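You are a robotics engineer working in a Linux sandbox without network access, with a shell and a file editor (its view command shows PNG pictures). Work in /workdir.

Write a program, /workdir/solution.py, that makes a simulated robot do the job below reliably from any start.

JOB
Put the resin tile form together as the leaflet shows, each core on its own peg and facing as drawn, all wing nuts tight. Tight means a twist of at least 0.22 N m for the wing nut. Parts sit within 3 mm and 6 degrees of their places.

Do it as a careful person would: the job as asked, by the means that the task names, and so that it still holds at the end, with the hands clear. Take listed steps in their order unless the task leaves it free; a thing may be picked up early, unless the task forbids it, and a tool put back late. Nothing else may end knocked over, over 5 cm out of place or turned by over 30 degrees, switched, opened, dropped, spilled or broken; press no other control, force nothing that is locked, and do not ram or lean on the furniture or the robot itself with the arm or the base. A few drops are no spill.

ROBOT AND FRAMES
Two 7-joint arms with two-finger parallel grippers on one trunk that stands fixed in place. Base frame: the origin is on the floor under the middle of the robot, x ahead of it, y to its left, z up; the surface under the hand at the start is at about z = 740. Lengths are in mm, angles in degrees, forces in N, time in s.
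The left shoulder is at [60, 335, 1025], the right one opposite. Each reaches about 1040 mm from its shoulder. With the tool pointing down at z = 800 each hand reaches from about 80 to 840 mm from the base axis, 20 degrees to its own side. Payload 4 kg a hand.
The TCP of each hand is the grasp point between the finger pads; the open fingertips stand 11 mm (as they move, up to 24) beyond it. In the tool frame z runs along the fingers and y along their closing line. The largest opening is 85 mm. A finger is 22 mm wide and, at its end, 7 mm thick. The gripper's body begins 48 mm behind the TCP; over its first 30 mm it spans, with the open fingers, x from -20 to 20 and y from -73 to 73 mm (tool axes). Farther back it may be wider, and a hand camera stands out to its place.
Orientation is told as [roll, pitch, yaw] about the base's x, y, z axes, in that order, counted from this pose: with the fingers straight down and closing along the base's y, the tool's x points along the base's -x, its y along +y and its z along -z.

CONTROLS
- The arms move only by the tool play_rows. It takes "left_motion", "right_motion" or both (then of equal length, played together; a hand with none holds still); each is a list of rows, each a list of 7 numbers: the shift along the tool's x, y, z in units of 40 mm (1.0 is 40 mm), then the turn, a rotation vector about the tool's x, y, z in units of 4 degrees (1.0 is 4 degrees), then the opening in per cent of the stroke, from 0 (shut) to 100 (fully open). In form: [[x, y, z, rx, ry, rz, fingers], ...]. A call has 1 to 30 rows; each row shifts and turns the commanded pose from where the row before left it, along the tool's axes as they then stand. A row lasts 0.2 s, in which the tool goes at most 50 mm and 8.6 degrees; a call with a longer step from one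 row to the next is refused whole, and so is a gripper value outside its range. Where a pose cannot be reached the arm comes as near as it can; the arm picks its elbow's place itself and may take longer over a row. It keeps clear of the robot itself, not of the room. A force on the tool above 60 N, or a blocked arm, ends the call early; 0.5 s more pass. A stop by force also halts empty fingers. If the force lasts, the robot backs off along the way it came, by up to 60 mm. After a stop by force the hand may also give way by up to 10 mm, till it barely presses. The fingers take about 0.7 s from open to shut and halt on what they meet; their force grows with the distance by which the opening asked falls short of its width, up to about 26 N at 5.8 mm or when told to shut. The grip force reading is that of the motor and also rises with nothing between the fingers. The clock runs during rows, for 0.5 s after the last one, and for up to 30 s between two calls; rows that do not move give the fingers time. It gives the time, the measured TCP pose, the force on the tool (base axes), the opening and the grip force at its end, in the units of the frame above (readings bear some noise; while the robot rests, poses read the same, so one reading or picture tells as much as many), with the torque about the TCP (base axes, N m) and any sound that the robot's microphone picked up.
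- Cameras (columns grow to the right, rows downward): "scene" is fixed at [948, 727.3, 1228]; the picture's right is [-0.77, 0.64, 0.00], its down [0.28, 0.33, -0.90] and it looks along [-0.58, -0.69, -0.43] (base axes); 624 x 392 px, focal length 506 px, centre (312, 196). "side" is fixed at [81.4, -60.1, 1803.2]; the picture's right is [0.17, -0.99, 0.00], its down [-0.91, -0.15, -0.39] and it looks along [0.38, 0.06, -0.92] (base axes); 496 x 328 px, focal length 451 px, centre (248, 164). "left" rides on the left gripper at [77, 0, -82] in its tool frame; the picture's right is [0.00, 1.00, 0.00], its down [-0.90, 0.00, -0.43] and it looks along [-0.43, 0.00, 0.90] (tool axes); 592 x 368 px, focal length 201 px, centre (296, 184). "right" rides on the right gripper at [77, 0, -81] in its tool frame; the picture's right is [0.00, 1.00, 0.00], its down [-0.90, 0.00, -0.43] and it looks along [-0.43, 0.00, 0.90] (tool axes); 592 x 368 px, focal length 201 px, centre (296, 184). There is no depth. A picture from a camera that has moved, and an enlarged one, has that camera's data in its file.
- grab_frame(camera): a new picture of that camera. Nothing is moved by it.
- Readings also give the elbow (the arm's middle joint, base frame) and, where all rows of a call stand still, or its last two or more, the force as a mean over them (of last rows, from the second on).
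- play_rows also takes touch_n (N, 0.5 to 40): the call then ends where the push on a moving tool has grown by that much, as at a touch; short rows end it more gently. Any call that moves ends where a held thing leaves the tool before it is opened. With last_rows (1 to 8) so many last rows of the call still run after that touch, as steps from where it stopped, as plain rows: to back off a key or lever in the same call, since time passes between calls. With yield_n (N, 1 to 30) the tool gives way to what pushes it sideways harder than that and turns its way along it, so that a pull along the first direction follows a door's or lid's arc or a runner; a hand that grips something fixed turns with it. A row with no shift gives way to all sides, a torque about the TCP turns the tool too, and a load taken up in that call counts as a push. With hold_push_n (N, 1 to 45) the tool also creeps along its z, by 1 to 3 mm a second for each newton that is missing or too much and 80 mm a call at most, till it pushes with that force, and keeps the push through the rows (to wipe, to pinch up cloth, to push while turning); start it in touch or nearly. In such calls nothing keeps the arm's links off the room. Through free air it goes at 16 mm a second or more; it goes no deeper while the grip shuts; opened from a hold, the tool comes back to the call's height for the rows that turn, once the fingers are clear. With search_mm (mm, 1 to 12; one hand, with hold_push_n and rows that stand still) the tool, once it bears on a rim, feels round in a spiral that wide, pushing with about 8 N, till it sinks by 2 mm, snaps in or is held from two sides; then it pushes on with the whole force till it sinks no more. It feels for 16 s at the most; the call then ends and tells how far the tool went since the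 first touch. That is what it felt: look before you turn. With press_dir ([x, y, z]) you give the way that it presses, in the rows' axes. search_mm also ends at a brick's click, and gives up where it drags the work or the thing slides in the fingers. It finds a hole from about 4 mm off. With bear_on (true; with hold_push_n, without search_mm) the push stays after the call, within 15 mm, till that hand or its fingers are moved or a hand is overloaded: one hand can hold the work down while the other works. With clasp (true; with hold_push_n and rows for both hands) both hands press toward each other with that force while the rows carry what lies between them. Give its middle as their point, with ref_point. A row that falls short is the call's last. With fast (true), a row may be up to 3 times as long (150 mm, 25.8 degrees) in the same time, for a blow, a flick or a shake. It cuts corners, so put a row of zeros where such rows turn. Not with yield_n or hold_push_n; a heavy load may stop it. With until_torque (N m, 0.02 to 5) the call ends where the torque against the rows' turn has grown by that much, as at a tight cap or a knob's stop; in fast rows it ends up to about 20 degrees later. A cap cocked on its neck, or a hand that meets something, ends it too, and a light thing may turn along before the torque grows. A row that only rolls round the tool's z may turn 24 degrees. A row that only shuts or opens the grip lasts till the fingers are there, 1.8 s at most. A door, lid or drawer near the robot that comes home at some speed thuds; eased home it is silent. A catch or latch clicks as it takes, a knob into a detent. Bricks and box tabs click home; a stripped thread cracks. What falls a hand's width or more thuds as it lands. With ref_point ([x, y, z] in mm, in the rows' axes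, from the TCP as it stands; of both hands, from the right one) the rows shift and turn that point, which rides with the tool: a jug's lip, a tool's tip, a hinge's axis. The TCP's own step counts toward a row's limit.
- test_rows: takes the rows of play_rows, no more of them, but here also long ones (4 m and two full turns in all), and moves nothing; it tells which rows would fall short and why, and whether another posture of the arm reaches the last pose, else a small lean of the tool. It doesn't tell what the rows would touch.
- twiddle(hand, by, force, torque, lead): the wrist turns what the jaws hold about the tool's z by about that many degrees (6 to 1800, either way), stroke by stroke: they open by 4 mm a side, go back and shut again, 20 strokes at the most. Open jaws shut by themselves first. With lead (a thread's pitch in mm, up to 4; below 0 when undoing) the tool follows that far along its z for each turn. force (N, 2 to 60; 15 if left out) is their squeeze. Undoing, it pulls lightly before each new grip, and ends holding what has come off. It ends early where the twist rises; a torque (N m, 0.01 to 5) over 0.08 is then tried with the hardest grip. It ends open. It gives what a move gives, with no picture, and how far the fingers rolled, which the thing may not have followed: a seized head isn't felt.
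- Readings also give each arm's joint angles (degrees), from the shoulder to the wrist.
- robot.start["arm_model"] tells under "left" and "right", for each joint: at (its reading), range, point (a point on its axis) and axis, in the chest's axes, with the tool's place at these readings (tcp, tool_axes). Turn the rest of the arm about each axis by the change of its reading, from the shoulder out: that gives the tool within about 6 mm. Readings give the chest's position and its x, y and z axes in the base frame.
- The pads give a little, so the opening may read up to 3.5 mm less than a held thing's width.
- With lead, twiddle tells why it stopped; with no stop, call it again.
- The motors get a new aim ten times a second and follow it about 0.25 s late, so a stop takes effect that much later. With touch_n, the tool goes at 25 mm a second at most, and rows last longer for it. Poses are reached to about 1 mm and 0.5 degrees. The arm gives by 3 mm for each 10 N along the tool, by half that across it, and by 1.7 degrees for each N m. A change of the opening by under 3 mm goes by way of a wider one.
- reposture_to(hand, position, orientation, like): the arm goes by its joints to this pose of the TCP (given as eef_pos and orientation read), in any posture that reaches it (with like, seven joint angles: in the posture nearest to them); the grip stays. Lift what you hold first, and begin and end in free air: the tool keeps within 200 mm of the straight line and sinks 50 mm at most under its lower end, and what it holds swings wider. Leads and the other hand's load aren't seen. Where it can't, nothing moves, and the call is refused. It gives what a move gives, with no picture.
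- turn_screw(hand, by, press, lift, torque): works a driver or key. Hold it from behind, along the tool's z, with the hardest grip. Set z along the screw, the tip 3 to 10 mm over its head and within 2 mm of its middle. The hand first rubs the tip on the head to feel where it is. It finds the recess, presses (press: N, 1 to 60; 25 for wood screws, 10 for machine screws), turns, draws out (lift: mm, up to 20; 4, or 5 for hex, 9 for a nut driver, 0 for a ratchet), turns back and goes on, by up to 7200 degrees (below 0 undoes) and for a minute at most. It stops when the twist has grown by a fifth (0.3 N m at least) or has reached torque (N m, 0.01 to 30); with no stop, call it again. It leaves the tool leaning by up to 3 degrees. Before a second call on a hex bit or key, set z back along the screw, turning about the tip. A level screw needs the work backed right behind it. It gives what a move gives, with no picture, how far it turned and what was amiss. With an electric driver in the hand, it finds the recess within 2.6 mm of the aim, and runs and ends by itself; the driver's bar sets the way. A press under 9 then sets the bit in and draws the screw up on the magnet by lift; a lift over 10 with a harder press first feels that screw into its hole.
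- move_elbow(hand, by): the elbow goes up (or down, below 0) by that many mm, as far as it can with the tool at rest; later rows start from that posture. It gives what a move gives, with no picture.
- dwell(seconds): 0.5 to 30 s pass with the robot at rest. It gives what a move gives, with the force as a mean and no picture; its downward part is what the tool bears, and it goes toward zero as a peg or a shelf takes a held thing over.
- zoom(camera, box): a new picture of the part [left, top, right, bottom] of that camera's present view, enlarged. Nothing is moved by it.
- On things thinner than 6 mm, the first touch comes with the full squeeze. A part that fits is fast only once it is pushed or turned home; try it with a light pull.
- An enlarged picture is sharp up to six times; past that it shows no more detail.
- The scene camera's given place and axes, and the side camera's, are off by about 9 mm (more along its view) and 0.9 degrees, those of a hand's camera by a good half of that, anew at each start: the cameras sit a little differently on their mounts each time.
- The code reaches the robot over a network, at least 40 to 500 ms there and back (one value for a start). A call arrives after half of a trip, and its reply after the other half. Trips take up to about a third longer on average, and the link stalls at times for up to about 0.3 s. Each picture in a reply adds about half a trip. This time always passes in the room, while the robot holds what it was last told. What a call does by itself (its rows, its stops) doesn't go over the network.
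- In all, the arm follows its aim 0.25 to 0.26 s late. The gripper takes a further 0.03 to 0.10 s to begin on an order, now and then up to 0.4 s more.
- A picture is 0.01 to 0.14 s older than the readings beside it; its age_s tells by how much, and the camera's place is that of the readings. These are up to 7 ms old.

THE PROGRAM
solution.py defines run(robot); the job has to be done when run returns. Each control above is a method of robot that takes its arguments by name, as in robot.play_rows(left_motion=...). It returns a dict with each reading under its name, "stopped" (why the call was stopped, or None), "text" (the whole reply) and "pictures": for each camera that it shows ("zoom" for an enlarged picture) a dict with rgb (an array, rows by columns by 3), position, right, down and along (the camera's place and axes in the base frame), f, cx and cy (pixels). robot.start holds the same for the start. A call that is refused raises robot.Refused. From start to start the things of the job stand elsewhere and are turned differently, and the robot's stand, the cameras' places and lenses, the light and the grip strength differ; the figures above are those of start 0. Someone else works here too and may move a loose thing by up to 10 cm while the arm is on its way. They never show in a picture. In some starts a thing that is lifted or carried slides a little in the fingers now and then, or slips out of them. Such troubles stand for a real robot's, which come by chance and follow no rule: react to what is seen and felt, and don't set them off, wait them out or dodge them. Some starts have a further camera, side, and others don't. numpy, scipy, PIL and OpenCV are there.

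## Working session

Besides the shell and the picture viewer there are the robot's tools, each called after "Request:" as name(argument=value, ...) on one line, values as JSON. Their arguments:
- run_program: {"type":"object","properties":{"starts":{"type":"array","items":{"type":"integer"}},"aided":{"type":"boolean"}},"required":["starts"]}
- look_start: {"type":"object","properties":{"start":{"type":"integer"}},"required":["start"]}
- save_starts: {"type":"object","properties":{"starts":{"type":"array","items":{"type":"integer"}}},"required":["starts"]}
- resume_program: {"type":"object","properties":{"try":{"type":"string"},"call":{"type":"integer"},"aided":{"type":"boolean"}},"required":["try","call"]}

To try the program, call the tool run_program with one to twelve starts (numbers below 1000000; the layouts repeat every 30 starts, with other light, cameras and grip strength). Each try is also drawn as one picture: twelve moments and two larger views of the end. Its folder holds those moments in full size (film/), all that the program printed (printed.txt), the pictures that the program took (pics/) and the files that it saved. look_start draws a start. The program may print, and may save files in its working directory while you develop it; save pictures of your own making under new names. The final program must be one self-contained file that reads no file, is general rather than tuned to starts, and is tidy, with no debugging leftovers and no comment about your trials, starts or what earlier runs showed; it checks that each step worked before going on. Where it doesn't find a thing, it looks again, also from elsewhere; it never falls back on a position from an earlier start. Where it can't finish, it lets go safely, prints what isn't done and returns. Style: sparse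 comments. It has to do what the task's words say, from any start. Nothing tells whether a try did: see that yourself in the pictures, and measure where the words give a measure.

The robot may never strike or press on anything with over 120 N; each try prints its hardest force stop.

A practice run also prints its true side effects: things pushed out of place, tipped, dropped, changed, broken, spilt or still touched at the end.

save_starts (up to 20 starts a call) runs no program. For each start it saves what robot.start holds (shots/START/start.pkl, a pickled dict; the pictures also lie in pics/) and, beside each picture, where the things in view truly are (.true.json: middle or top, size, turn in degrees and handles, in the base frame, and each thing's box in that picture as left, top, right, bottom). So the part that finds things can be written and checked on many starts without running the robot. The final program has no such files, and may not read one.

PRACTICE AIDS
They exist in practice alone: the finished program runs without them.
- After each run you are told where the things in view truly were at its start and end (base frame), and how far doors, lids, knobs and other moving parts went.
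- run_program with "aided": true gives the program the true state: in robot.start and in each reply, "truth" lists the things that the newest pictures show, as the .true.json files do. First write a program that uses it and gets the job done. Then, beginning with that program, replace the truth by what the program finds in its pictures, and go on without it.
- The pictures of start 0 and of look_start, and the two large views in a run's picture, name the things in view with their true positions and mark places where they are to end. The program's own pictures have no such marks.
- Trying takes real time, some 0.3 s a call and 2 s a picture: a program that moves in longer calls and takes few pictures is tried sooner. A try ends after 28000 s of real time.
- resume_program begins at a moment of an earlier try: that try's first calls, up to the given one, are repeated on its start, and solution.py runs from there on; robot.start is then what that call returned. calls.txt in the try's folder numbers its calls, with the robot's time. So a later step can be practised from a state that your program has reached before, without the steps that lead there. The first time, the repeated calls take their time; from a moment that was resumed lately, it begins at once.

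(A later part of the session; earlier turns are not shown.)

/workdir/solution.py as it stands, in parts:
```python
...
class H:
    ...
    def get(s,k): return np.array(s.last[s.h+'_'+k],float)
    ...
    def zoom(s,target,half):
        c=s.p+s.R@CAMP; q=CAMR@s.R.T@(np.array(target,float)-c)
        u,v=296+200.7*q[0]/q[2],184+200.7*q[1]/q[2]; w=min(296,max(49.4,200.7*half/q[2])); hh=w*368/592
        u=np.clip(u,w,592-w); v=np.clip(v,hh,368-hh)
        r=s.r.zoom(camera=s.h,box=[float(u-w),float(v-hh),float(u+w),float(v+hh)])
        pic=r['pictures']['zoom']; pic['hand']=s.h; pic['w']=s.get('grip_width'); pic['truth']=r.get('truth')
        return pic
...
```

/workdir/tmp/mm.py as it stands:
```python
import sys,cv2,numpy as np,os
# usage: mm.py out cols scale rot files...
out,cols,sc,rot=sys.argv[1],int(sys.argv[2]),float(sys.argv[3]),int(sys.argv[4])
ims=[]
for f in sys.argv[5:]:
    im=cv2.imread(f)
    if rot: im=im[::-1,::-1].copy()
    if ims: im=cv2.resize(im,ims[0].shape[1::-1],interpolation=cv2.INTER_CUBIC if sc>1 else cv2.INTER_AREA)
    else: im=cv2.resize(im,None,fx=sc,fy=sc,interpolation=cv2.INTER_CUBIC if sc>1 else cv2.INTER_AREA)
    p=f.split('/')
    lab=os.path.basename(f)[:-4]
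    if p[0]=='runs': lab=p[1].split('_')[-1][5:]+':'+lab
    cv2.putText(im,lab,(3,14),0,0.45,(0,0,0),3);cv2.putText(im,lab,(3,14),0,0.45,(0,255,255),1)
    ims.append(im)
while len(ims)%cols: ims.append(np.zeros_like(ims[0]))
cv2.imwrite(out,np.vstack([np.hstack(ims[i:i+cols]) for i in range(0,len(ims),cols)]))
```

View /workdir/tmp/a.png

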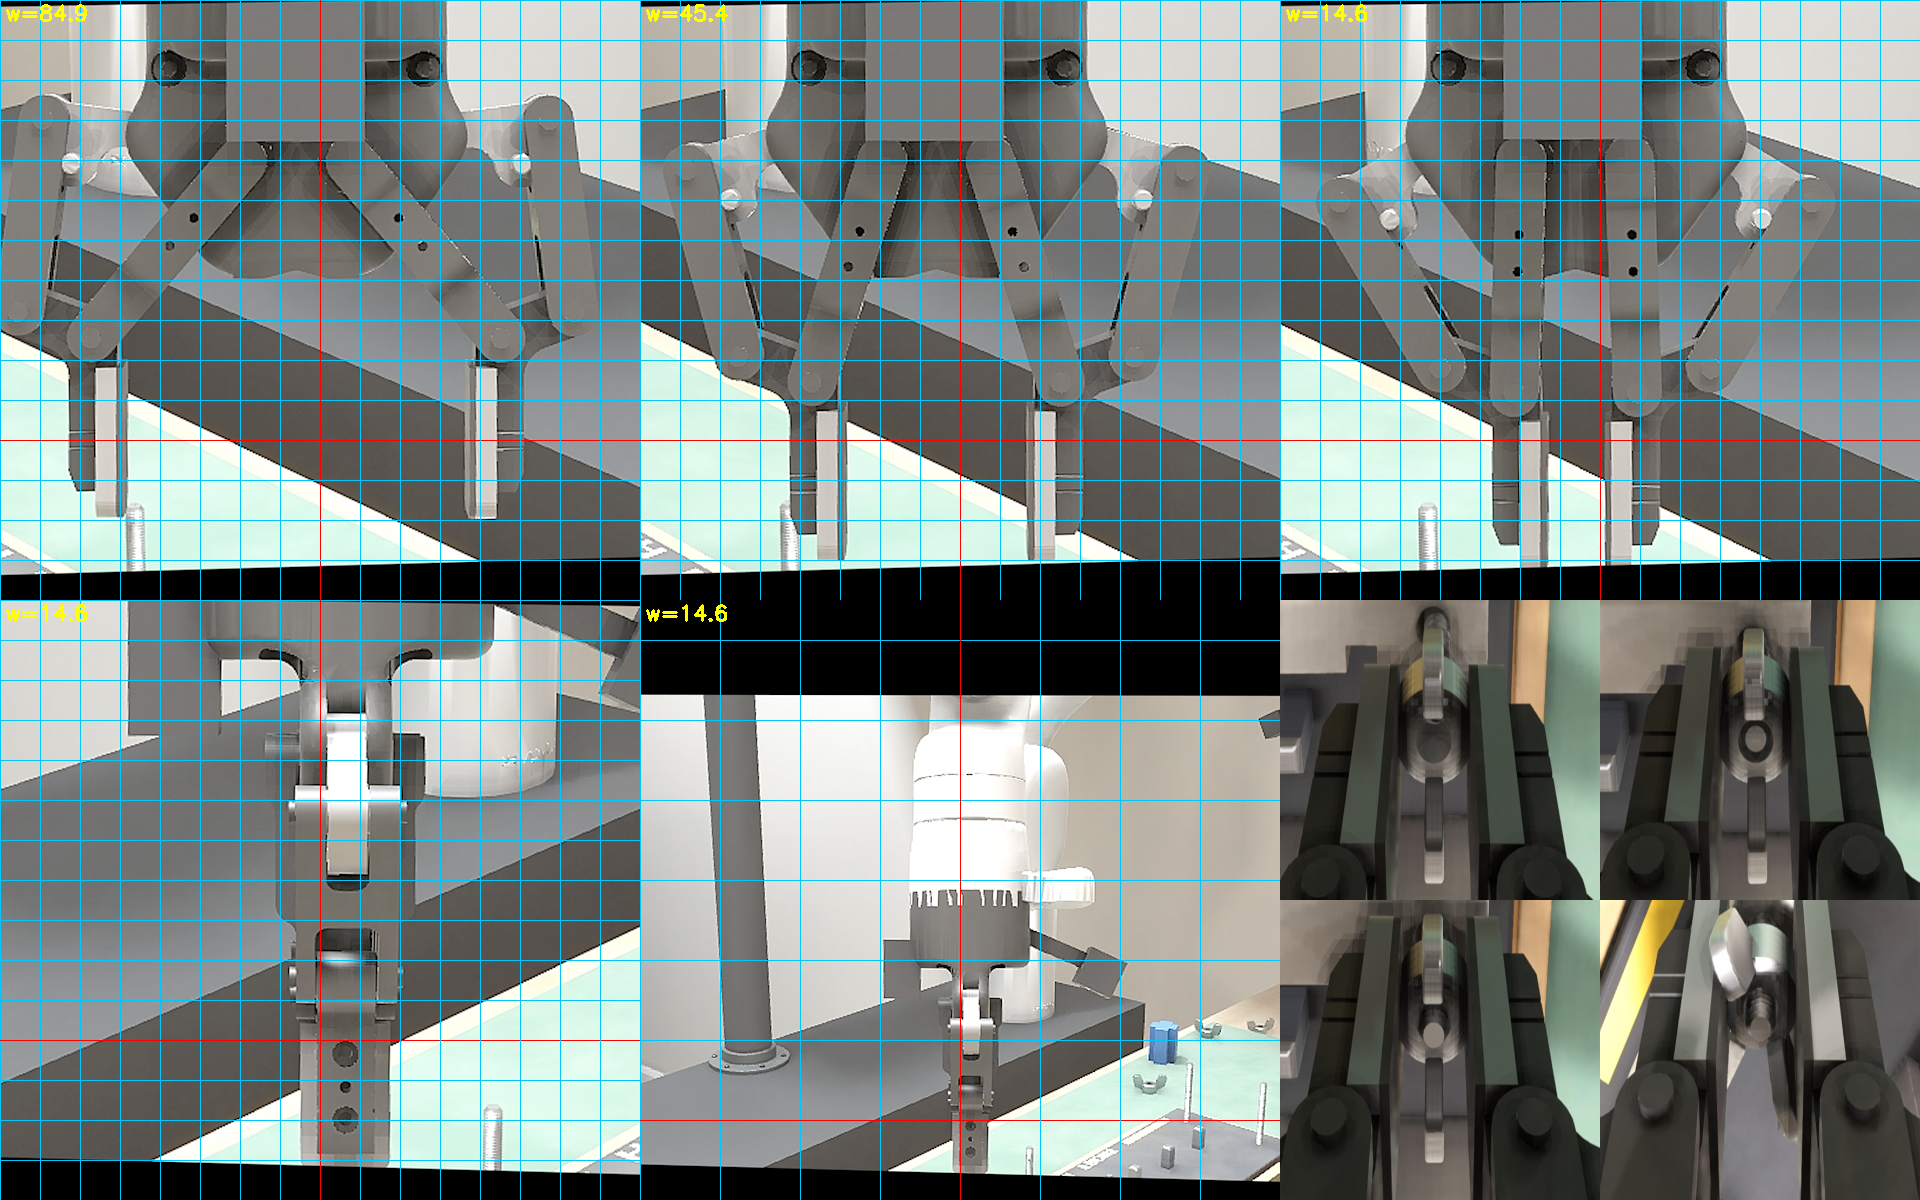

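```bash
mkdir -p /workdir/src; cd /workdir; cat > src/a_head.py <<'E'
"""Assembles the resin tile form: liner, walls, dividers, cores, clamp bars, wing nuts.

Poses are 4x4 matrices, lengths mm, angles degrees. The form's frame lies in the middle of the
base plate's top, x towards its back, y along its length.
"""
import itertools

import cv2
import numpy as np
from scipy import ndimage
from scipy.spatial import ConvexHull
from scipy.spatial.transform import Rotation

X, Y, Z = np.eye(3)
DOWN = np.diag([-1.0, 1.0, -1.0])


class Trouble(Exception):
    """A step did not work out; it may be tried again."""


# ---------------------------------------------------------------- geometry

def unit(v):
    v = np.asarray(v, float)
    return v / np.maximum(np.linalg.norm(v, axis=-1, keepdims=True), 1e-9)


def turn(vector):
    return Rotation.from_rotvec(np.asarray(vector, float), degrees=True).as_matrix()


def turn_vector(R):
    return Rotation.from_matrix(R).as_rotvec(degrees=True)


def pose(p=(0, 0, 0), R=np.eye(3)):
    T = np.eye(4)
    T[:3, :3], T[:3, 3] = R, p
    return T


def inverse(T):
    return pose(-T[:3, :3].T @ T[:3, 3], T[:3, :3].T)


def apply(T, points):
    return np.asarray(points, float) @ T[:3, :3].T + T[:3, 3]


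def shifted(T, by):
    return pose(T[:3, 3] + by, T[:3, :3])


def angle(a, b):
    return np.degrees(np.arccos(np.clip(unit(a) @ unit(b), -1, 1)))


def wrap(degrees):
    return (degrees + 180) % 360 - 180


def heading(degrees):
    return np.array([np.cos(np.radians(degrees)), np.sin(np.radians(degrees)), 0.0])


def swing(a, b):
    """The rotation vector of the shortest turn from direction a to b."""
    return unit(np.cross(a, b)) * angle(a, b)


def lean_and_yaw(R):
    lean = swing(-Z, R[:, 2])
    level = turn(-lean) @ R @ DOWN
    return lean, np.degrees(np.arctan2(level[1, 0], level[0, 0]))


def tool_turn(lean, yaw):
    return turn(lean) @ turn(Z * yaw) @ DOWN


def box_corners(low, high):
    return np.array(list(itertools.product(*zip(low, high))), float)

E
cat > src/c_arm.py <<'E'

# ---------------------------------------------------------------- arms and cameras

def fingertip(width):
    """How far the fingertips stand beyond the TCP at this opening."""
    return np.sqrt(57.15 ** 2 - (width / 2 - 5.2) ** 2) - 32.7


def camera_pose(picture):
    u, _, v = np.linalg.svd(np.array([picture['right'], picture['down'], picture['along']]).T)
    return pose(picture['position'], u @ v)


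class Arm:
    def __init__(self, robot, name):
        self.robot, self.name, self.reading = robot, name, robot.start
        self.side = 1 if name == 'left' else -1
        self.opening = 85.0
        model = robot.start['arm_model'][name]
        joints = np.array(model['point']) + robot.start['chest position']
        self.shoulder = joints[1]
        self.upper = np.linalg.norm(joints[3] - joints[1])
        self.fore = np.linalg.norm(joints[5] - joints[3])
        self.hand = np.linalg.norm(np.array(model['tcp']) - model['point'][5])
        self.lens = robot.start['pictures'][name]
        self.mount = inverse(self.tool) @ camera_pose(self.lens)
        self.mount_error = np.eye(4)

    def read(self, key):
        return np.array(self.reading[f'{self.name}_{key}'], float)

    @property
    def tool(self):
        R = Rotation.from_euler('xyz', self.read('orientation'), degrees=True).as_matrix()
        return pose(self.read('eef_pos'), R @ DOWN)

    @property
    def width(self):
        return float(self.read('grip_width'))

    def posture(self, T):
        """Spare reach, wrist bend and wrist twist at a tool pose, with the elbow up and out."""
        z = T[:3, 2]
        span = T[:3, 3] - self.hand * z - self.shoulder
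        length = np.linalg.norm(span)
        spare = min(self.upper + self.fore - length, length - 270)
        d = min(length, self.upper + self.fore - 0.1)
        along = (self.upper ** 2 - self.fore ** 2 + d ** 2) / (2 * d)
        e = span / length
        up = turn(-25 * self.side * e) @ unit(Z - e * e[2])
        forearm = e * (d - along) - up * np.sqrt(max(self.upper ** 2 - along ** 2, 0))
        twist = np.degrees(np.arctan2(-forearm @ T[:3, 1], forearm @ T[:3, 0]))
        return spare, angle(forearm, z), twist

    def strain(self, T):
        """A cost for nearness to the arm's limits; infinite out of reach."""
        spare, bend, twist = self.posture(T)
        wrist = T[:3, 3] - self.hand * T[:3, 2]
        if spare < 6 or not 22 < bend < 113 or abs(twist) > 162 or (wrist[0] < 240 and wrist[2] < 1010):
            return np.inf
        return max(0, 30 - spare) / 15 + max(0, abs(twist) - 135) / 15 + max(0, 40 - bend) / 15

    def route(self, goals, step, spin):
        """Rows through the goals, turning the way that keeps the wrist within its range."""
        T, twist, rows = self.tool, self.side * self.read('joint angles')[6], []
        for goal in goals:
            (lean0, yaw0), (lean1, yaw1) = lean_and_yaw(T[:3, :3]), lean_and_yaw(goal[:3, :3])
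            yaw = wrap(yaw1 - yaw0)
            if abs(yaw) > 10:
                wanted = twist - self.posture(goal)[2]
                yaw = wanted + wrap(yaw - wanted)
            twist -= yaw
            start, shift = T[:3, 3], goal[:3, 3] - T[:3, 3]
            count = int(max(np.linalg.norm(shift) / step, (abs(yaw) + np.linalg.norm(lean1 - lean0)) / spin)) + 1
            for s in np.arange(1, count + 1) / count:
                ahead = pose(start + s * shift, tool_turn(lean0 + s * (lean1 - lean0), yaw0 + s * yaw))
                local, T = inverse(T) @ ahead, ahead
                rows.append(self.row(local[:3, 3], turn_vector(local[:3, :3])))
        return rows

    def row(self, shift=(0, 0, 0), spin=(0, 0, 0)):
        return [float(v) for v in (*np.divide(shift, 40), *np.divide(spin, 4), min(self.opening / 0.85, 100))]

    def play(self, rows, **options):
        """Returns why the rows were cut short, or None."""
        for first in range(0, len(rows), 30):
            self.reading = self.robot.play_rows(**{f'{self.name}_motion': rows[first:first + 30]}, **options)
            if self.reading['stopped']:
                return self.reading['stopped']
        return None

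    def can_follow(self, goals):
        for step, spin in ((150, 30), (300, 60), (600, 120)):
            rows = self.route(goals, step, spin)
            if len(rows) <= 30:
                break
        try:
            return 'every row is in reach' in self.robot.test_rows(**{f'{self.name}_motion': rows})['text']
        except self.robot.Refused:
            return False

    def go(self, *goals, step=40, settle=1, **options):
        rows = self.route(goals, step, 17 if options.get('fast') else 8)
        return self.play(rows + [self.row()] * settle, **options)

    def nudge(self, shift, rows=1, **options):
        return self.play([self.row(self.tool[:3, :3].T @ shift / rows)] * rows, **options)

    def grip(self, opening):
        self.opening = opening
        self.play([self.row()])

    def pixels(self, tool, points):
        q = apply(inverse(tool @ self.mount @ self.mount_error), points)
        return q[:, :2] / np.maximum(q[:, 2:], 1) * self.lens['f'] + [self.lens['cx'], self.lens['cy']]

    def picture(self, points):
        """An enlarged picture that takes in the points."""
        size = np.array(self.lens['rgb'].shape[1::-1])
        uv = np.clip(self.pixels(self.tool, points), 0, size)
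        half = size / 2 * np.clip((np.ptp(uv, axis=0) / size).max(), 1 / 6, 1)
        middle = np.clip((uv.min(0) + uv.max(0)) / 2, half, size - half)
        box = [float(v) for v in (*(middle - half), *(middle + half))]
        return View(self.robot.zoom(camera=self.name, box=box)['pictures']['zoom'], self)

    def frames(self, tool, points):
        """Whether the points show in the part of the picture that the fingers leave free."""
        height, width = self.lens['rgb'].shape[:2]
        uv = self.pixels(tool, points)
        finger_row = self.pixels(tool, apply(tool, [[11, 0, 13]]))[0, 1]
        return bool((uv > 0).all() and (uv < [width, min(finger_row, height)]).all())

E
cat > tmp/collect_main.py <<'E'
import pickle,time
class View:
    def __init__(s,p,arm): s.d=dict(p,hand=arm.name,w=arm.width,mount=arm.mount)
def look(arm,points,direction,dist,lean_set=None,yaws=None):
    c=(points.min(0)+points.max(0))/2; now=arm.tool; out=unit((c-arm.shoulder)*[1,1,0]); opts=[]
    tw0=arm.side*arm.read('joint angles')[6]
    for k,lean in enumerate(lean_set or [Z*0,-20*np.cross(Z,out),-35*np.cross(Z,out),15*np.cross(Z,out)]):
      for yaw in (yaws if yaws is not None else range(0,360,15)):
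        R=tool_turn(lean,yaw)
        for far in (1,1.2,1.5):
            T=pose(c-unit(direction)*dist*far-R@arm.mount[:3,3],R)
            if T[2,3]>=870 and arm.frames(T,points):
                cost=arm.strain(T)+np.linalg.norm(lean)/20+(far-1)*8+abs(arm.posture(T)[2]-tw0)/60
                if np.isfinite(cost): opts.append((cost,T))
                break
    for cost,T in sorted(opts,key=lambda o:o[0])[:4]:
        if arm.can_follow([T]):
            s=arm.go(T,step=80,fast=True,settle=2)
            if s: print('STOP',s)
            return arm.picture(points)
        print('cannot',arm.name,T[:3,3].round(),lean_and_yaw(T[:3,:3]),np.round(arm.posture(T)))
    print('no view',arm.name,c.round(),len(opts))
def run(robot):
    t0=time.time()
    L,Rh=Arm(robot,'left'),Arm(robot,'right'); data=dict(truth=robot.start['truth'],start={k:v for k,v in robot.start.items()},views=[])
    tr=robot.start['truth']; P=np.array([t for t in tr if t['name']=='floor liner'][0]['centre'])+[20,-315,4]
    def add(tag,v):
        if v: data['views'].append((tag,v.d))
    def park(a): a.go(pose([380,a.side*480,1030],tool_turn(Z*0,a.side*90)),step=80,fast=True)
    park(Rh)
    for a in (L,Rh):
        s=a.side; out=unit((P-a.shoulder)*[1,1,0]); side=np.cross(Z,out)
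        add('over',look(a,P*[0,0,1]+box_corners([400,-250,0],[750,250,0]),[.2,0,-1],380))
        pts=P+box_corners([-75,-150,0],[75,150,0])
        for lean,yaw,d in ((-10*side,0,out*.4),(-25*side+20*out,90,out*.4+side*.3),(-5*side-20*out,170,out*.1-side*.3),(-30*side,200,out*.3)):
            add('cal',look(a,pts,d-Z,260,[lean,lean-15*side],[s*(yaw+k) for k in (-30,-15,0,15,30)]))
        for y in ((0,225,450) if s>0 else (-110,-330,-480)):
            add('survey',look(a,P+box_corners([-215,y-125,-15],[215,y+125,-15]),[0.1,0,-1],370))
        if s>0: add('leaflet',look(a,P+box_corners([190,-260,-30],[400,260,130]),[.75,0,-1],480))
        for t in tr:
            c=np.array(t['centre'])
            if t['name']=='divider' and c[1]-P[1]>-300 or t['name']=='divider' and c[1]-P[1]<-340: continue
            if (c[1]-P[1]>(-40 if t['name'][:5] in('groov','clamp') else 40))!=(s>0): continue
            h=np.array(t['size'])/2+12
            if t['tilt'] and max(h)<40: h[:]=max(h)
            pts=apply(pose(c,turn(Z*t['yaw'])),box_corners(-h,h))
            ax=np.cross(Z,unit((c-a.shoulder)*[1,1,0]))
            if max(h)>60: ax=heading(t['yaw']+(90 if h[0]>h[1] else 0))
            for k in (1,-1): add((t['name'],tuple(c)),look(a,pts,k*.4*ax-Z,200 if max(h)<100 else 270))
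        park(a)
    pickle.dump(data,open('data.pkl','wb')); print(len(data['views']),time.time()-t0)
E
cat src/a_head.py src/c_arm.py tmp/collect_main.py > solution.py
```

```text
(no output)
```

Request:
run_program(starts=[29], aided=true)

```text
start 29: the program ran to its end; ended at 115 s after 126 calls; force stops 0; side effects: none; picture: runs/011_start29/film.png
truly, at the start (base frame, mm): floor liner middle [592.0, 415.0, 766.0], turned 0.0 degrees; grooved wall middle [593.0, 336.0, 772.0], turned 14.0 degrees; clamp bar middle [522.0, 488.0, 760.0], turned -90.0 degrees; grooved wall middle [532.0, 565.0, 757.0], turned 166.0 degrees; clamp bar middle [764.0, 417.0, 755.0], turned -160.0 degrees; divider middle [687.0, -105.0, 768.0], turned -90.0 degrees; divider middle [687.0, -147.0, 768.0], turned -90.0 degrees; divider middle [687.0, -189.0, 768.0], turned -90.0 degrees; divider middle [687.0, -231.0, 768.0], turned -90.0 degrees; divider middle [687.0, -273.0, 768.0], turned -90.0 degrees; red triangle core middle [436.0, -67.0, 775.0], turned 152.0 degrees; green round core middle [712.0, -368.0, 760.0], turned -163.0 degrees; yellow diamond core middle [575.0, -123.0, 775.0], turned 7.0 degrees; blue cross core middle [551.0, -370.0, 760.0], turned -55.0 degrees; wing nut middle [604.0, -224.0, 764.0], turned -44.0 degrees; wing nut middle [734.0, 73.0, 764.0], turned -54.0 degrees
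truly, at the end (base frame, mm): floor liner middle [592.0, 415.0, 766.0], turned 0.0 degrees; grooved wall middle [593.0, 336.0, 772.0], turned 14.0 degrees; clamp bar middle [522.0, 488.0, 760.0], turned -90.0 degrees; grooved wall middle [532.0, 565.0, 757.0], turned 166.0 degrees; clamp bar middle [764.0, 417.0, 755.0], turned -160.0 degrees; divider middle [687.0, -105.0, 768.0], turned -90.0 degrees; divider middle [687.0, -147.0, 768.0], turned -90.0 degrees; divider middle [687.0, -189.0, 768.0], turned -90.0 degrees; divider middle [687.0, -231.0, 768.0], turned -90.0 degrees; divider middle [687.0, -273.0, 768.0], turned -90.0 degrees; red triangle core middle [436.0, -67.0, 775.0], turned 152.0 degrees; green round core middle [712.0, -368.0, 760.0], turned -163.0 degrees; yellow diamond core middle [575.0, -123.0, 775.0], turned 7.0 degrees; blue cross core middle [551.0, -370.0, 760.0], turned -55.0 degrees; wing nut middle [604.0, -224.0, 764.0], turned -44.0 degrees; wing nut middle [734.0, 73.0, 764.0], turned -54.0 degrees
41 126.45660281181335
```

```bash
cd /workdir; P=$(ls -d runs/011*)/pics; python3 tmp/mm.py tmp/a.png 6 .5 0 $(ls $P/*zoom.png)
```

```text
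(no output)
```

View /workdir/tmp/a.png

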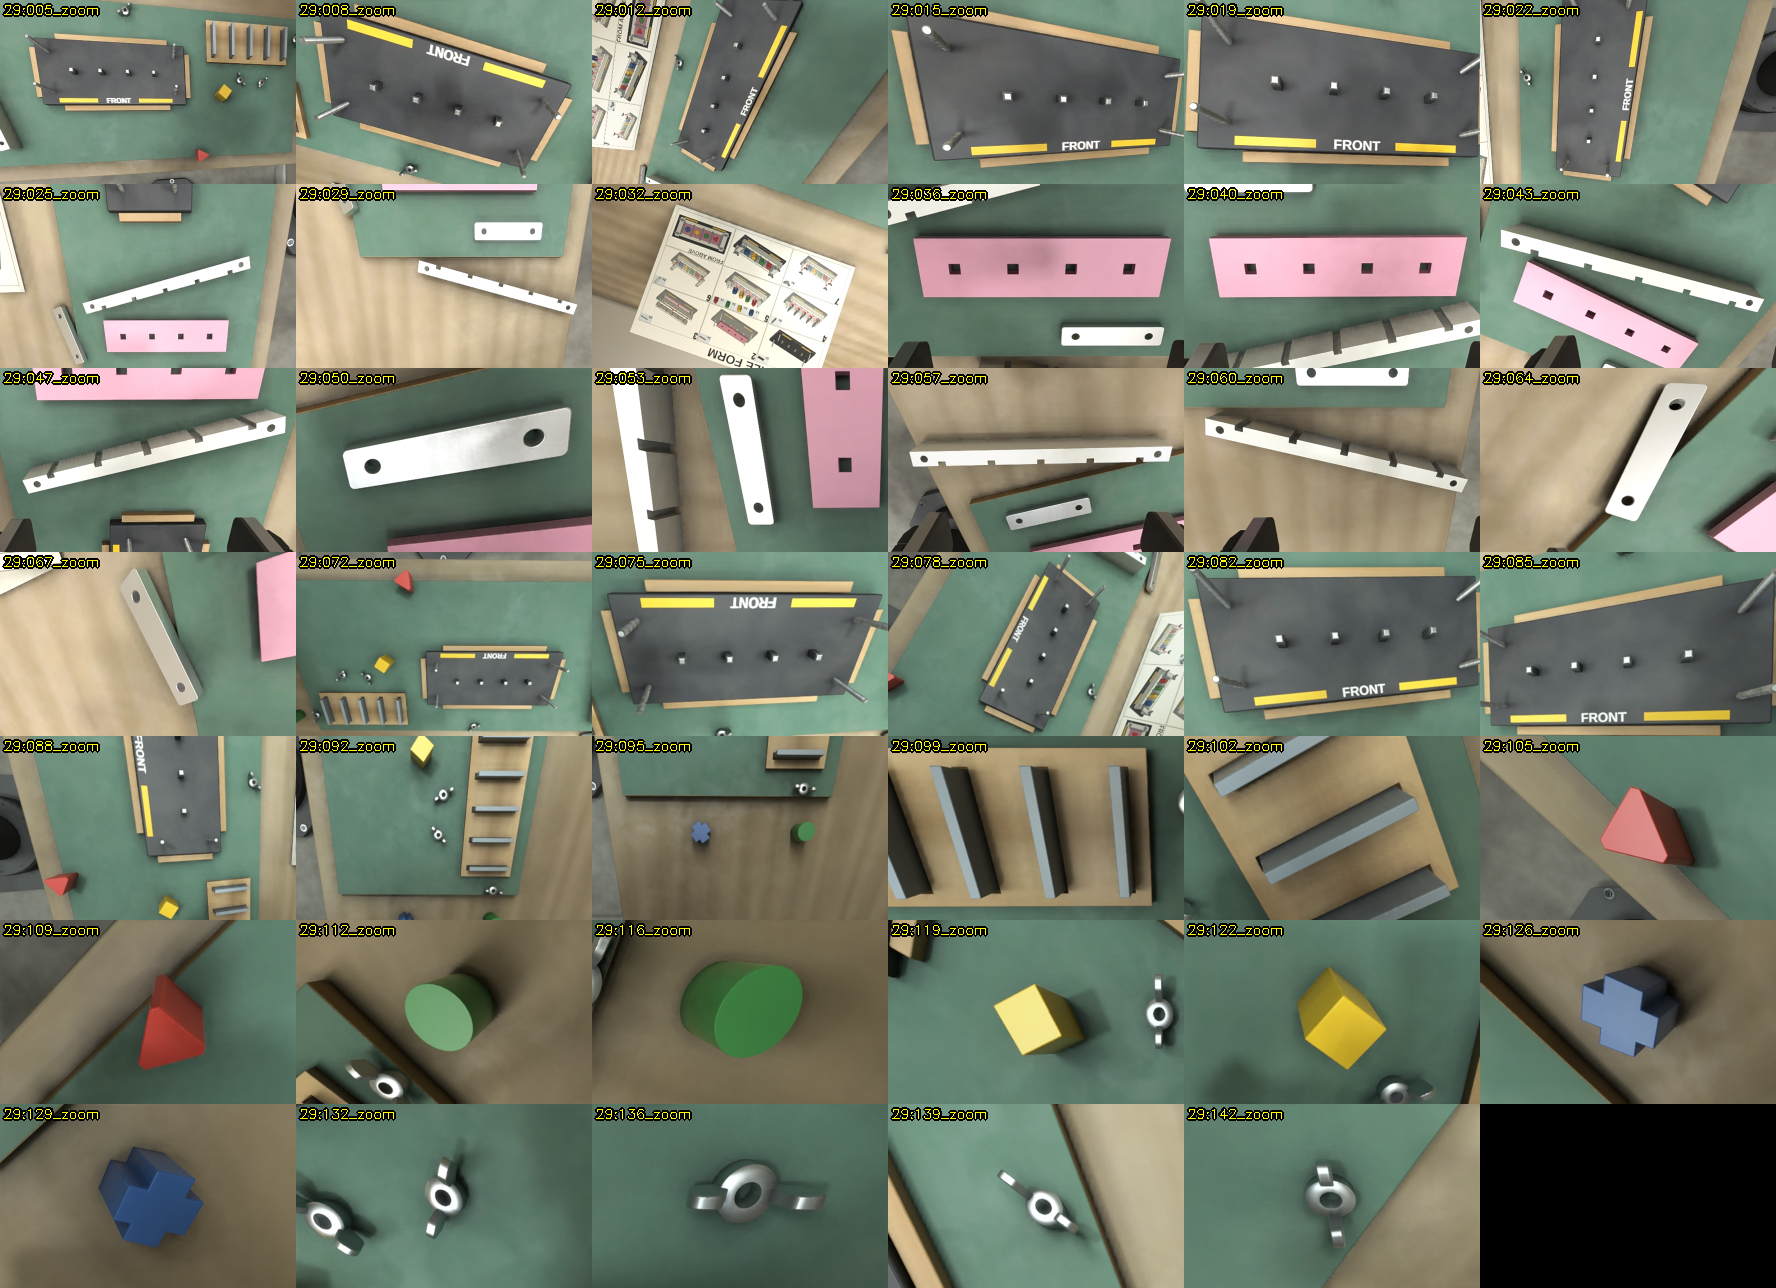

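```bash
cd /workdir && ls . src tmp runs && cat src/a_head.py src/c_arm.py tmp/collect_main.py
```

```text
.:
lib0.py
lib1.py
pics
runs
shots
solution.py
src
start0
tmp

runs:
003_start0
004_start0
005_start0
006_start0
007_start0
008_start0
009_start0
010_start30
010_start60
011_start29

src:
a_head.py
c_arm.py

tmp:
a.png
b.png
ba0.py
cal0.npy
collect_main.py
geo.py
gr.py
m_left_0.png
m_left_1.png
m_left_2.png
m_right_0.png
m_right_1.png
m_right_2.png
m_scene_0.png
m_scene_1.png
m_scene_2.png
m_side_0.png
m_side_1.png
m_side_2.png
mm.py
mont.py
truths.py
"""Assembles the resin tile form: liner, walls, dividers, cores, clamp bars, wing nuts.

Poses are 4x4 matrices, lengths mm, angles degrees. The form's frame lies in the middle of the
base plate's top, x towards its back, y along its length.
"""
import itertools

import cv2
import numpy as np
from scipy import ndimage
from scipy.spatial import ConvexHull
from scipy.spatial.transform import Rotation

X, Y, Z = np.eye(3)
DOWN = np.diag([-1.0, 1.0, -1.0])


class Trouble(Exception):
    """A step did not work out; it may be tried again."""


# ---------------------------------------------------------------- geometry

def unit(v):
    v = np.asarray(v, float)
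    return v / np.maximum(np.linalg.norm(v, axis=-1, keepdims=True), 1e-9)


def turn(vector):
    return Rotation.from_rotvec(np.asarray(vector, float), degrees=True).as_matrix()


def turn_vector(R):
    return Rotation.from_matrix(R).as_rotvec(degrees=True)


def pose(p=(0, 0, 0), R=np.eye(3)):
    T = np.eye(4)
    T[:3, :3], T[:3, 3] = R, p
    return T


def inverse(T):
    return pose(-T[:3, :3].T @ T[:3, 3], T[:3, :3].T)


def apply(T, points):
    return np.asarray(points, float) @ T[:3, :3].T + T[:3, 3]


def shifted(T, by):
    return pose(T[:3, 3] + by, T[:3, :3])


def angle(a, b):
    return np.degrees(np.arccos(np.clip(unit(a) @ unit(b), -1, 1)))


def wrap(degrees):
    return (degrees + 180) % 360 - 180


def heading(degrees):
    return np.array([np.cos(np.radians(degrees)), np.sin(np.radians(degrees)), 0.0])


def swing(a, b):
    """The rotation vector of the shortest turn from direction a to b."""
    return unit(np.cross(a, b)) * angle(a, b)


def lean_and_yaw(R):
    lean = swing(-Z, R[:, 2])
    level = turn(-lean) @ R @ DOWN
    return lean, np.degrees(np.arctan2(level[1, 0], level[0, 0]))


def tool_turn(lean, yaw):
    return turn(lean) @ turn(Z * yaw) @ DOWN


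def box_corners(low, high):
    return np.array(list(itertools.product(*zip(low, high))), float)


# ---------------------------------------------------------------- arms and cameras

def fingertip(width):
    """How far the fingertips stand beyond the TCP at this opening."""
    return np.sqrt(57.15 ** 2 - (width / 2 - 5.2) ** 2) - 32.7


def camera_pose(picture):
    u, _, v = np.linalg.svd(np.array([picture['right'], picture['down'], picture['along']]).T)
    return pose(picture['position'], u @ v)


class Arm:
    def __init__(self, robot, name):
        self.robot, self.name, self.reading = robot, name, robot.start
        self.side = 1 if name == 'left' else -1
        self.opening = 85.0
        model = robot.start['arm_model'][name]
        joints = np.array(model['point']) + robot.start['chest position']
        self.shoulder = joints[1]
        self.upper = np.linalg.norm(joints[3] - joints[1])
        self.fore = np.linalg.norm(joints[5] - joints[3])
        self.hand = np.linalg.norm(np.array(model['tcp']) - model['point'][5])
        self.lens = robot.start['pictures'][name]
        self.mount = inverse(self.tool) @ camera_pose(self.lens)
        self.mount_error = np.eye(4)

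    def read(self, key):
        return np.array(self.reading[f'{self.name}_{key}'], float)

    @property
    def tool(self):
        R = Rotation.from_euler('xyz', self.read('orientation'), degrees=True).as_matrix()
        return pose(self.read('eef_pos'), R @ DOWN)

    @property
    def width(self):
        return float(self.read('grip_width'))

    def posture(self, T):
        """Spare reach, wrist bend and wrist twist at a tool pose, with the elbow up and out."""
        z = T[:3, 2]
        span = T[:3, 3] - self.hand * z - self.shoulder
        length = np.linalg.norm(span)
        spare = min(self.upper + self.fore - length, length - 270)
        d = min(length, self.upper + self.fore - 0.1)
        along = (self.upper ** 2 - self.fore ** 2 + d ** 2) / (2 * d)
        e = span / length
        up = turn(-25 * self.side * e) @ unit(Z - e * e[2])
        forearm = e * (d - along) - up * np.sqrt(max(self.upper ** 2 - along ** 2, 0))
        twist = np.degrees(np.arctan2(-forearm @ T[:3, 1], forearm @ T[:3, 0]))
        return spare, angle(forearm, z), twist

    def strain(self, T):
        """A cost for nearness to the arm's limits; infinite out of reach."""
        spare, bend, twist = self.posture(T)
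        wrist = T[:3, 3] - self.hand * T[:3, 2]
        if spare < 6 or not 22 < bend < 113 or abs(twist) > 162 or (wrist[0] < 240 and wrist[2] < 1010):
            return np.inf
        return max(0, 30 - spare) / 15 + max(0, abs(twist) - 135) / 15 + max(0, 40 - bend) / 15

    def route(self, goals, step, spin):
        """Rows through the goals, turning the way that keeps the wrist within its range."""
        T, twist, rows = self.tool, self.side * self.read('joint angles')[6], []
        for goal in goals:
            (lean0, yaw0), (lean1, yaw1) = lean_and_yaw(T[:3, :3]), lean_and_yaw(goal[:3, :3])
            yaw = wrap(yaw1 - yaw0)
            if abs(yaw) > 10:
                wanted = twist - self.posture(goal)[2]
                yaw = wanted + wrap(yaw - wanted)
            twist -= yaw
            start, shift = T[:3, 3], goal[:3, 3] - T[:3, 3]
            count = int(max(np.linalg.norm(shift) / step, (abs(yaw) + np.linalg.norm(lean1 - lean0)) / spin)) + 1
            for s in np.arange(1, count + 1) / count:
                ahead = pose(start + s * shift, tool_turn(lean0 + s * (lean1 - lean0), yaw0 + s * yaw))
                local, T = inverse(T) @ ahead, ahead
                rows.append(self.row(local[:3, 3], turn_vector(local[:3, :3])))
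        return rows

    def row(self, shift=(0, 0, 0), spin=(0, 0, 0)):
        return [float(v) for v in (*np.divide(shift, 40), *np.divide(spin, 4), min(self.opening / 0.85, 100))]

    def play(self, rows, **options):
        """Returns why the rows were cut short, or None."""
        for first in range(0, len(rows), 30):
            self.reading = self.robot.play_rows(**{f'{self.name}_motion': rows[first:first + 30]}, **options)
            if self.reading['stopped']:
                return self.reading['stopped']
        return None

    def can_follow(self, goals):
        for step, spin in ((150, 30), (300, 60), (600, 120)):
            rows = self.route(goals, step, spin)
            if len(rows) <= 30:
                break
        try:
            return 'every row is in reach' in self.robot.test_rows(**{f'{self.name}_motion': rows})['text']
        except self.robot.Refused:
            return False

    def go(self, *goals, step=40, settle=1, **options):
        rows = self.route(goals, step, 17 if options.get('fast') else 8)
        return self.play(rows + [self.row()] * settle, **options)

    def nudge(self, shift, rows=1, **options):
        return self.play([self.row(self.tool[:3, :3].T @ shift / rows)] * rows, **options)

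    def grip(self, opening):
        self.opening = opening
        self.play([self.row()])

    def pixels(self, tool, points):
        q = apply(inverse(tool @ self.mount @ self.mount_error), points)
        return q[:, :2] / np.maximum(q[:, 2:], 1) * self.lens['f'] + [self.lens['cx'], self.lens['cy']]

    def picture(self, points):
        """An enlarged picture that takes in the points."""
        size = np.array(self.lens['rgb'].shape[1::-1])
        uv = np.clip(self.pixels(self.tool, points), 0, size)
        half = size / 2 * np.clip((np.ptp(uv, axis=0) / size).max(), 1 / 6, 1)
        middle = np.clip((uv.min(0) + uv.max(0)) / 2, half, size - half)
        box = [float(v) for v in (*(middle - half), *(middle + half))]
        return View(self.robot.zoom(camera=self.name, box=box)['pictures']['zoom'], self)

    def frames(self, tool, points):
        """Whether the points show in the part of the picture that the fingers leave free."""
        height, width = self.lens['rgb'].shape[:2]
        uv = self.pixels(tool, points)
        finger_row = self.pixels(tool, apply(tool, [[11, 0, 13]]))[0, 1]
        return bool((uv > 0).all() and (uv < [width, min(finger_row, height)]).all())

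import pickle,time
class View:
    def __init__(s,p,arm): s.d=dict(p,hand=arm.name,w=arm.width,mount=arm.mount)
def look(arm,points,direction,dist,lean_set=None,yaws=None):
    c=(points.min(0)+points.max(0))/2; now=arm.tool; out=unit((c-arm.shoulder)*[1,1,0]); opts=[]
    tw0=arm.side*arm.read('joint angles')[6]
    for k,lean in enumerate(lean_set or [Z*0,-20*np.cross(Z,out),-35*np.cross(Z,out),15*np.cross(Z,out)]):
      for yaw in (yaws if yaws is not None else range(0,360,15)):
        R=tool_turn(lean,yaw)
        for far in (1,1.2,1.5):
            T=pose(c-unit(direction)*dist*far-R@arm.mount[:3,3],R)
            if T[2,3]>=870 and arm.frames(T,points):
                cost=arm.strain(T)+np.linalg.norm(lean)/20+(far-1)*8+abs(arm.posture(T)[2]-tw0)/60
                if np.isfinite(cost): opts.append((cost,T))
                break
    for cost,T in sorted(opts,key=lambda o:o[0])[:4]:
        if arm.can_follow([T]):
            s=arm.go(T,step=80,fast=True,settle=2)
            if s: print('STOP',s)
            return arm.picture(points)
        print('cannot',arm.name,T[:3,3].round(),lean_and_yaw(T[:3,:3]),np.round(arm.posture(T)))
    print('no view',arm.name,c.round(),len(opts))
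def run(robot):
    t0=time.time()
    L,Rh=Arm(robot,'left'),Arm(robot,'right'); data=dict(truth=robot.start['truth'],start={k:v for k,v in robot.start.items()},views=[])
    tr=robot.start['truth']; P=np.array([t for t in tr if t['name']=='floor liner'][0]['centre'])+[20,-315,4]
    def add(tag,v):
        if v: data['views'].append((tag,v.d))
    def park(a): a.go(pose([380,a.side*480,1030],tool_turn(Z*0,a.side*90)),step=80,fast=True)
    park(Rh)
    for a in (L,Rh):
        s=a.side; out=unit((P-a.shoulder)*[1,1,0]); side=np.cross(Z,out)
        add('over',look(a,P*[0,0,1]+box_corners([400,-250,0],[750,250,0]),[.2,0,-1],380))
        pts=P+box_corners([-75,-150,0],[75,150,0])
        for lean,yaw,d in ((-10*side,0,out*.4),(-25*side+20*out,90,out*.4+side*.3),(-5*side-20*out,170,out*.1-side*.3),(-30*side,200,out*.3)):
            add('cal',look(a,pts,d-Z,260,[lean,lean-15*side],[s*(yaw+k) for k in (-30,-15,0,15,30)]))
        for y in ((0,225,450) if s>0 else (-110,-330,-480)):
            add('survey',look(a,P+box_corners([-215,y-125,-15],[215,y+125,-15]),[0.1,0,-1],370))
        if s>0: add('leaflet',look(a,P+box_corners([190,-260,-30],[400,260,130]),[.75,0,-1],480))
        for t in tr:
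            c=np.array(t['centre'])
            if t['name']=='divider' and c[1]-P[1]>-300 or t['name']=='divider' and c[1]-P[1]<-340: continue
            if (c[1]-P[1]>(-40 if t['name'][:5] in('groov','clamp') else 40))!=(s>0): continue
            h=np.array(t['size'])/2+12
            if t['tilt'] and max(h)<40: h[:]=max(h)
            pts=apply(pose(c,turn(Z*t['yaw'])),box_corners(-h,h))
            ax=np.cross(Z,unit((c-a.shoulder)*[1,1,0]))
            if max(h)>60: ax=heading(t['yaw']+(90 if h[0]>h[1] else 0))
            for k in (1,-1): add((t['name'],tuple(c)),look(a,pts,k*.4*ax-Z,200 if max(h)<100 else 270))
        park(a)
    pickle.dump(data,open('data.pkl','wb')); print(len(data['views']),time.time()-t0)
```

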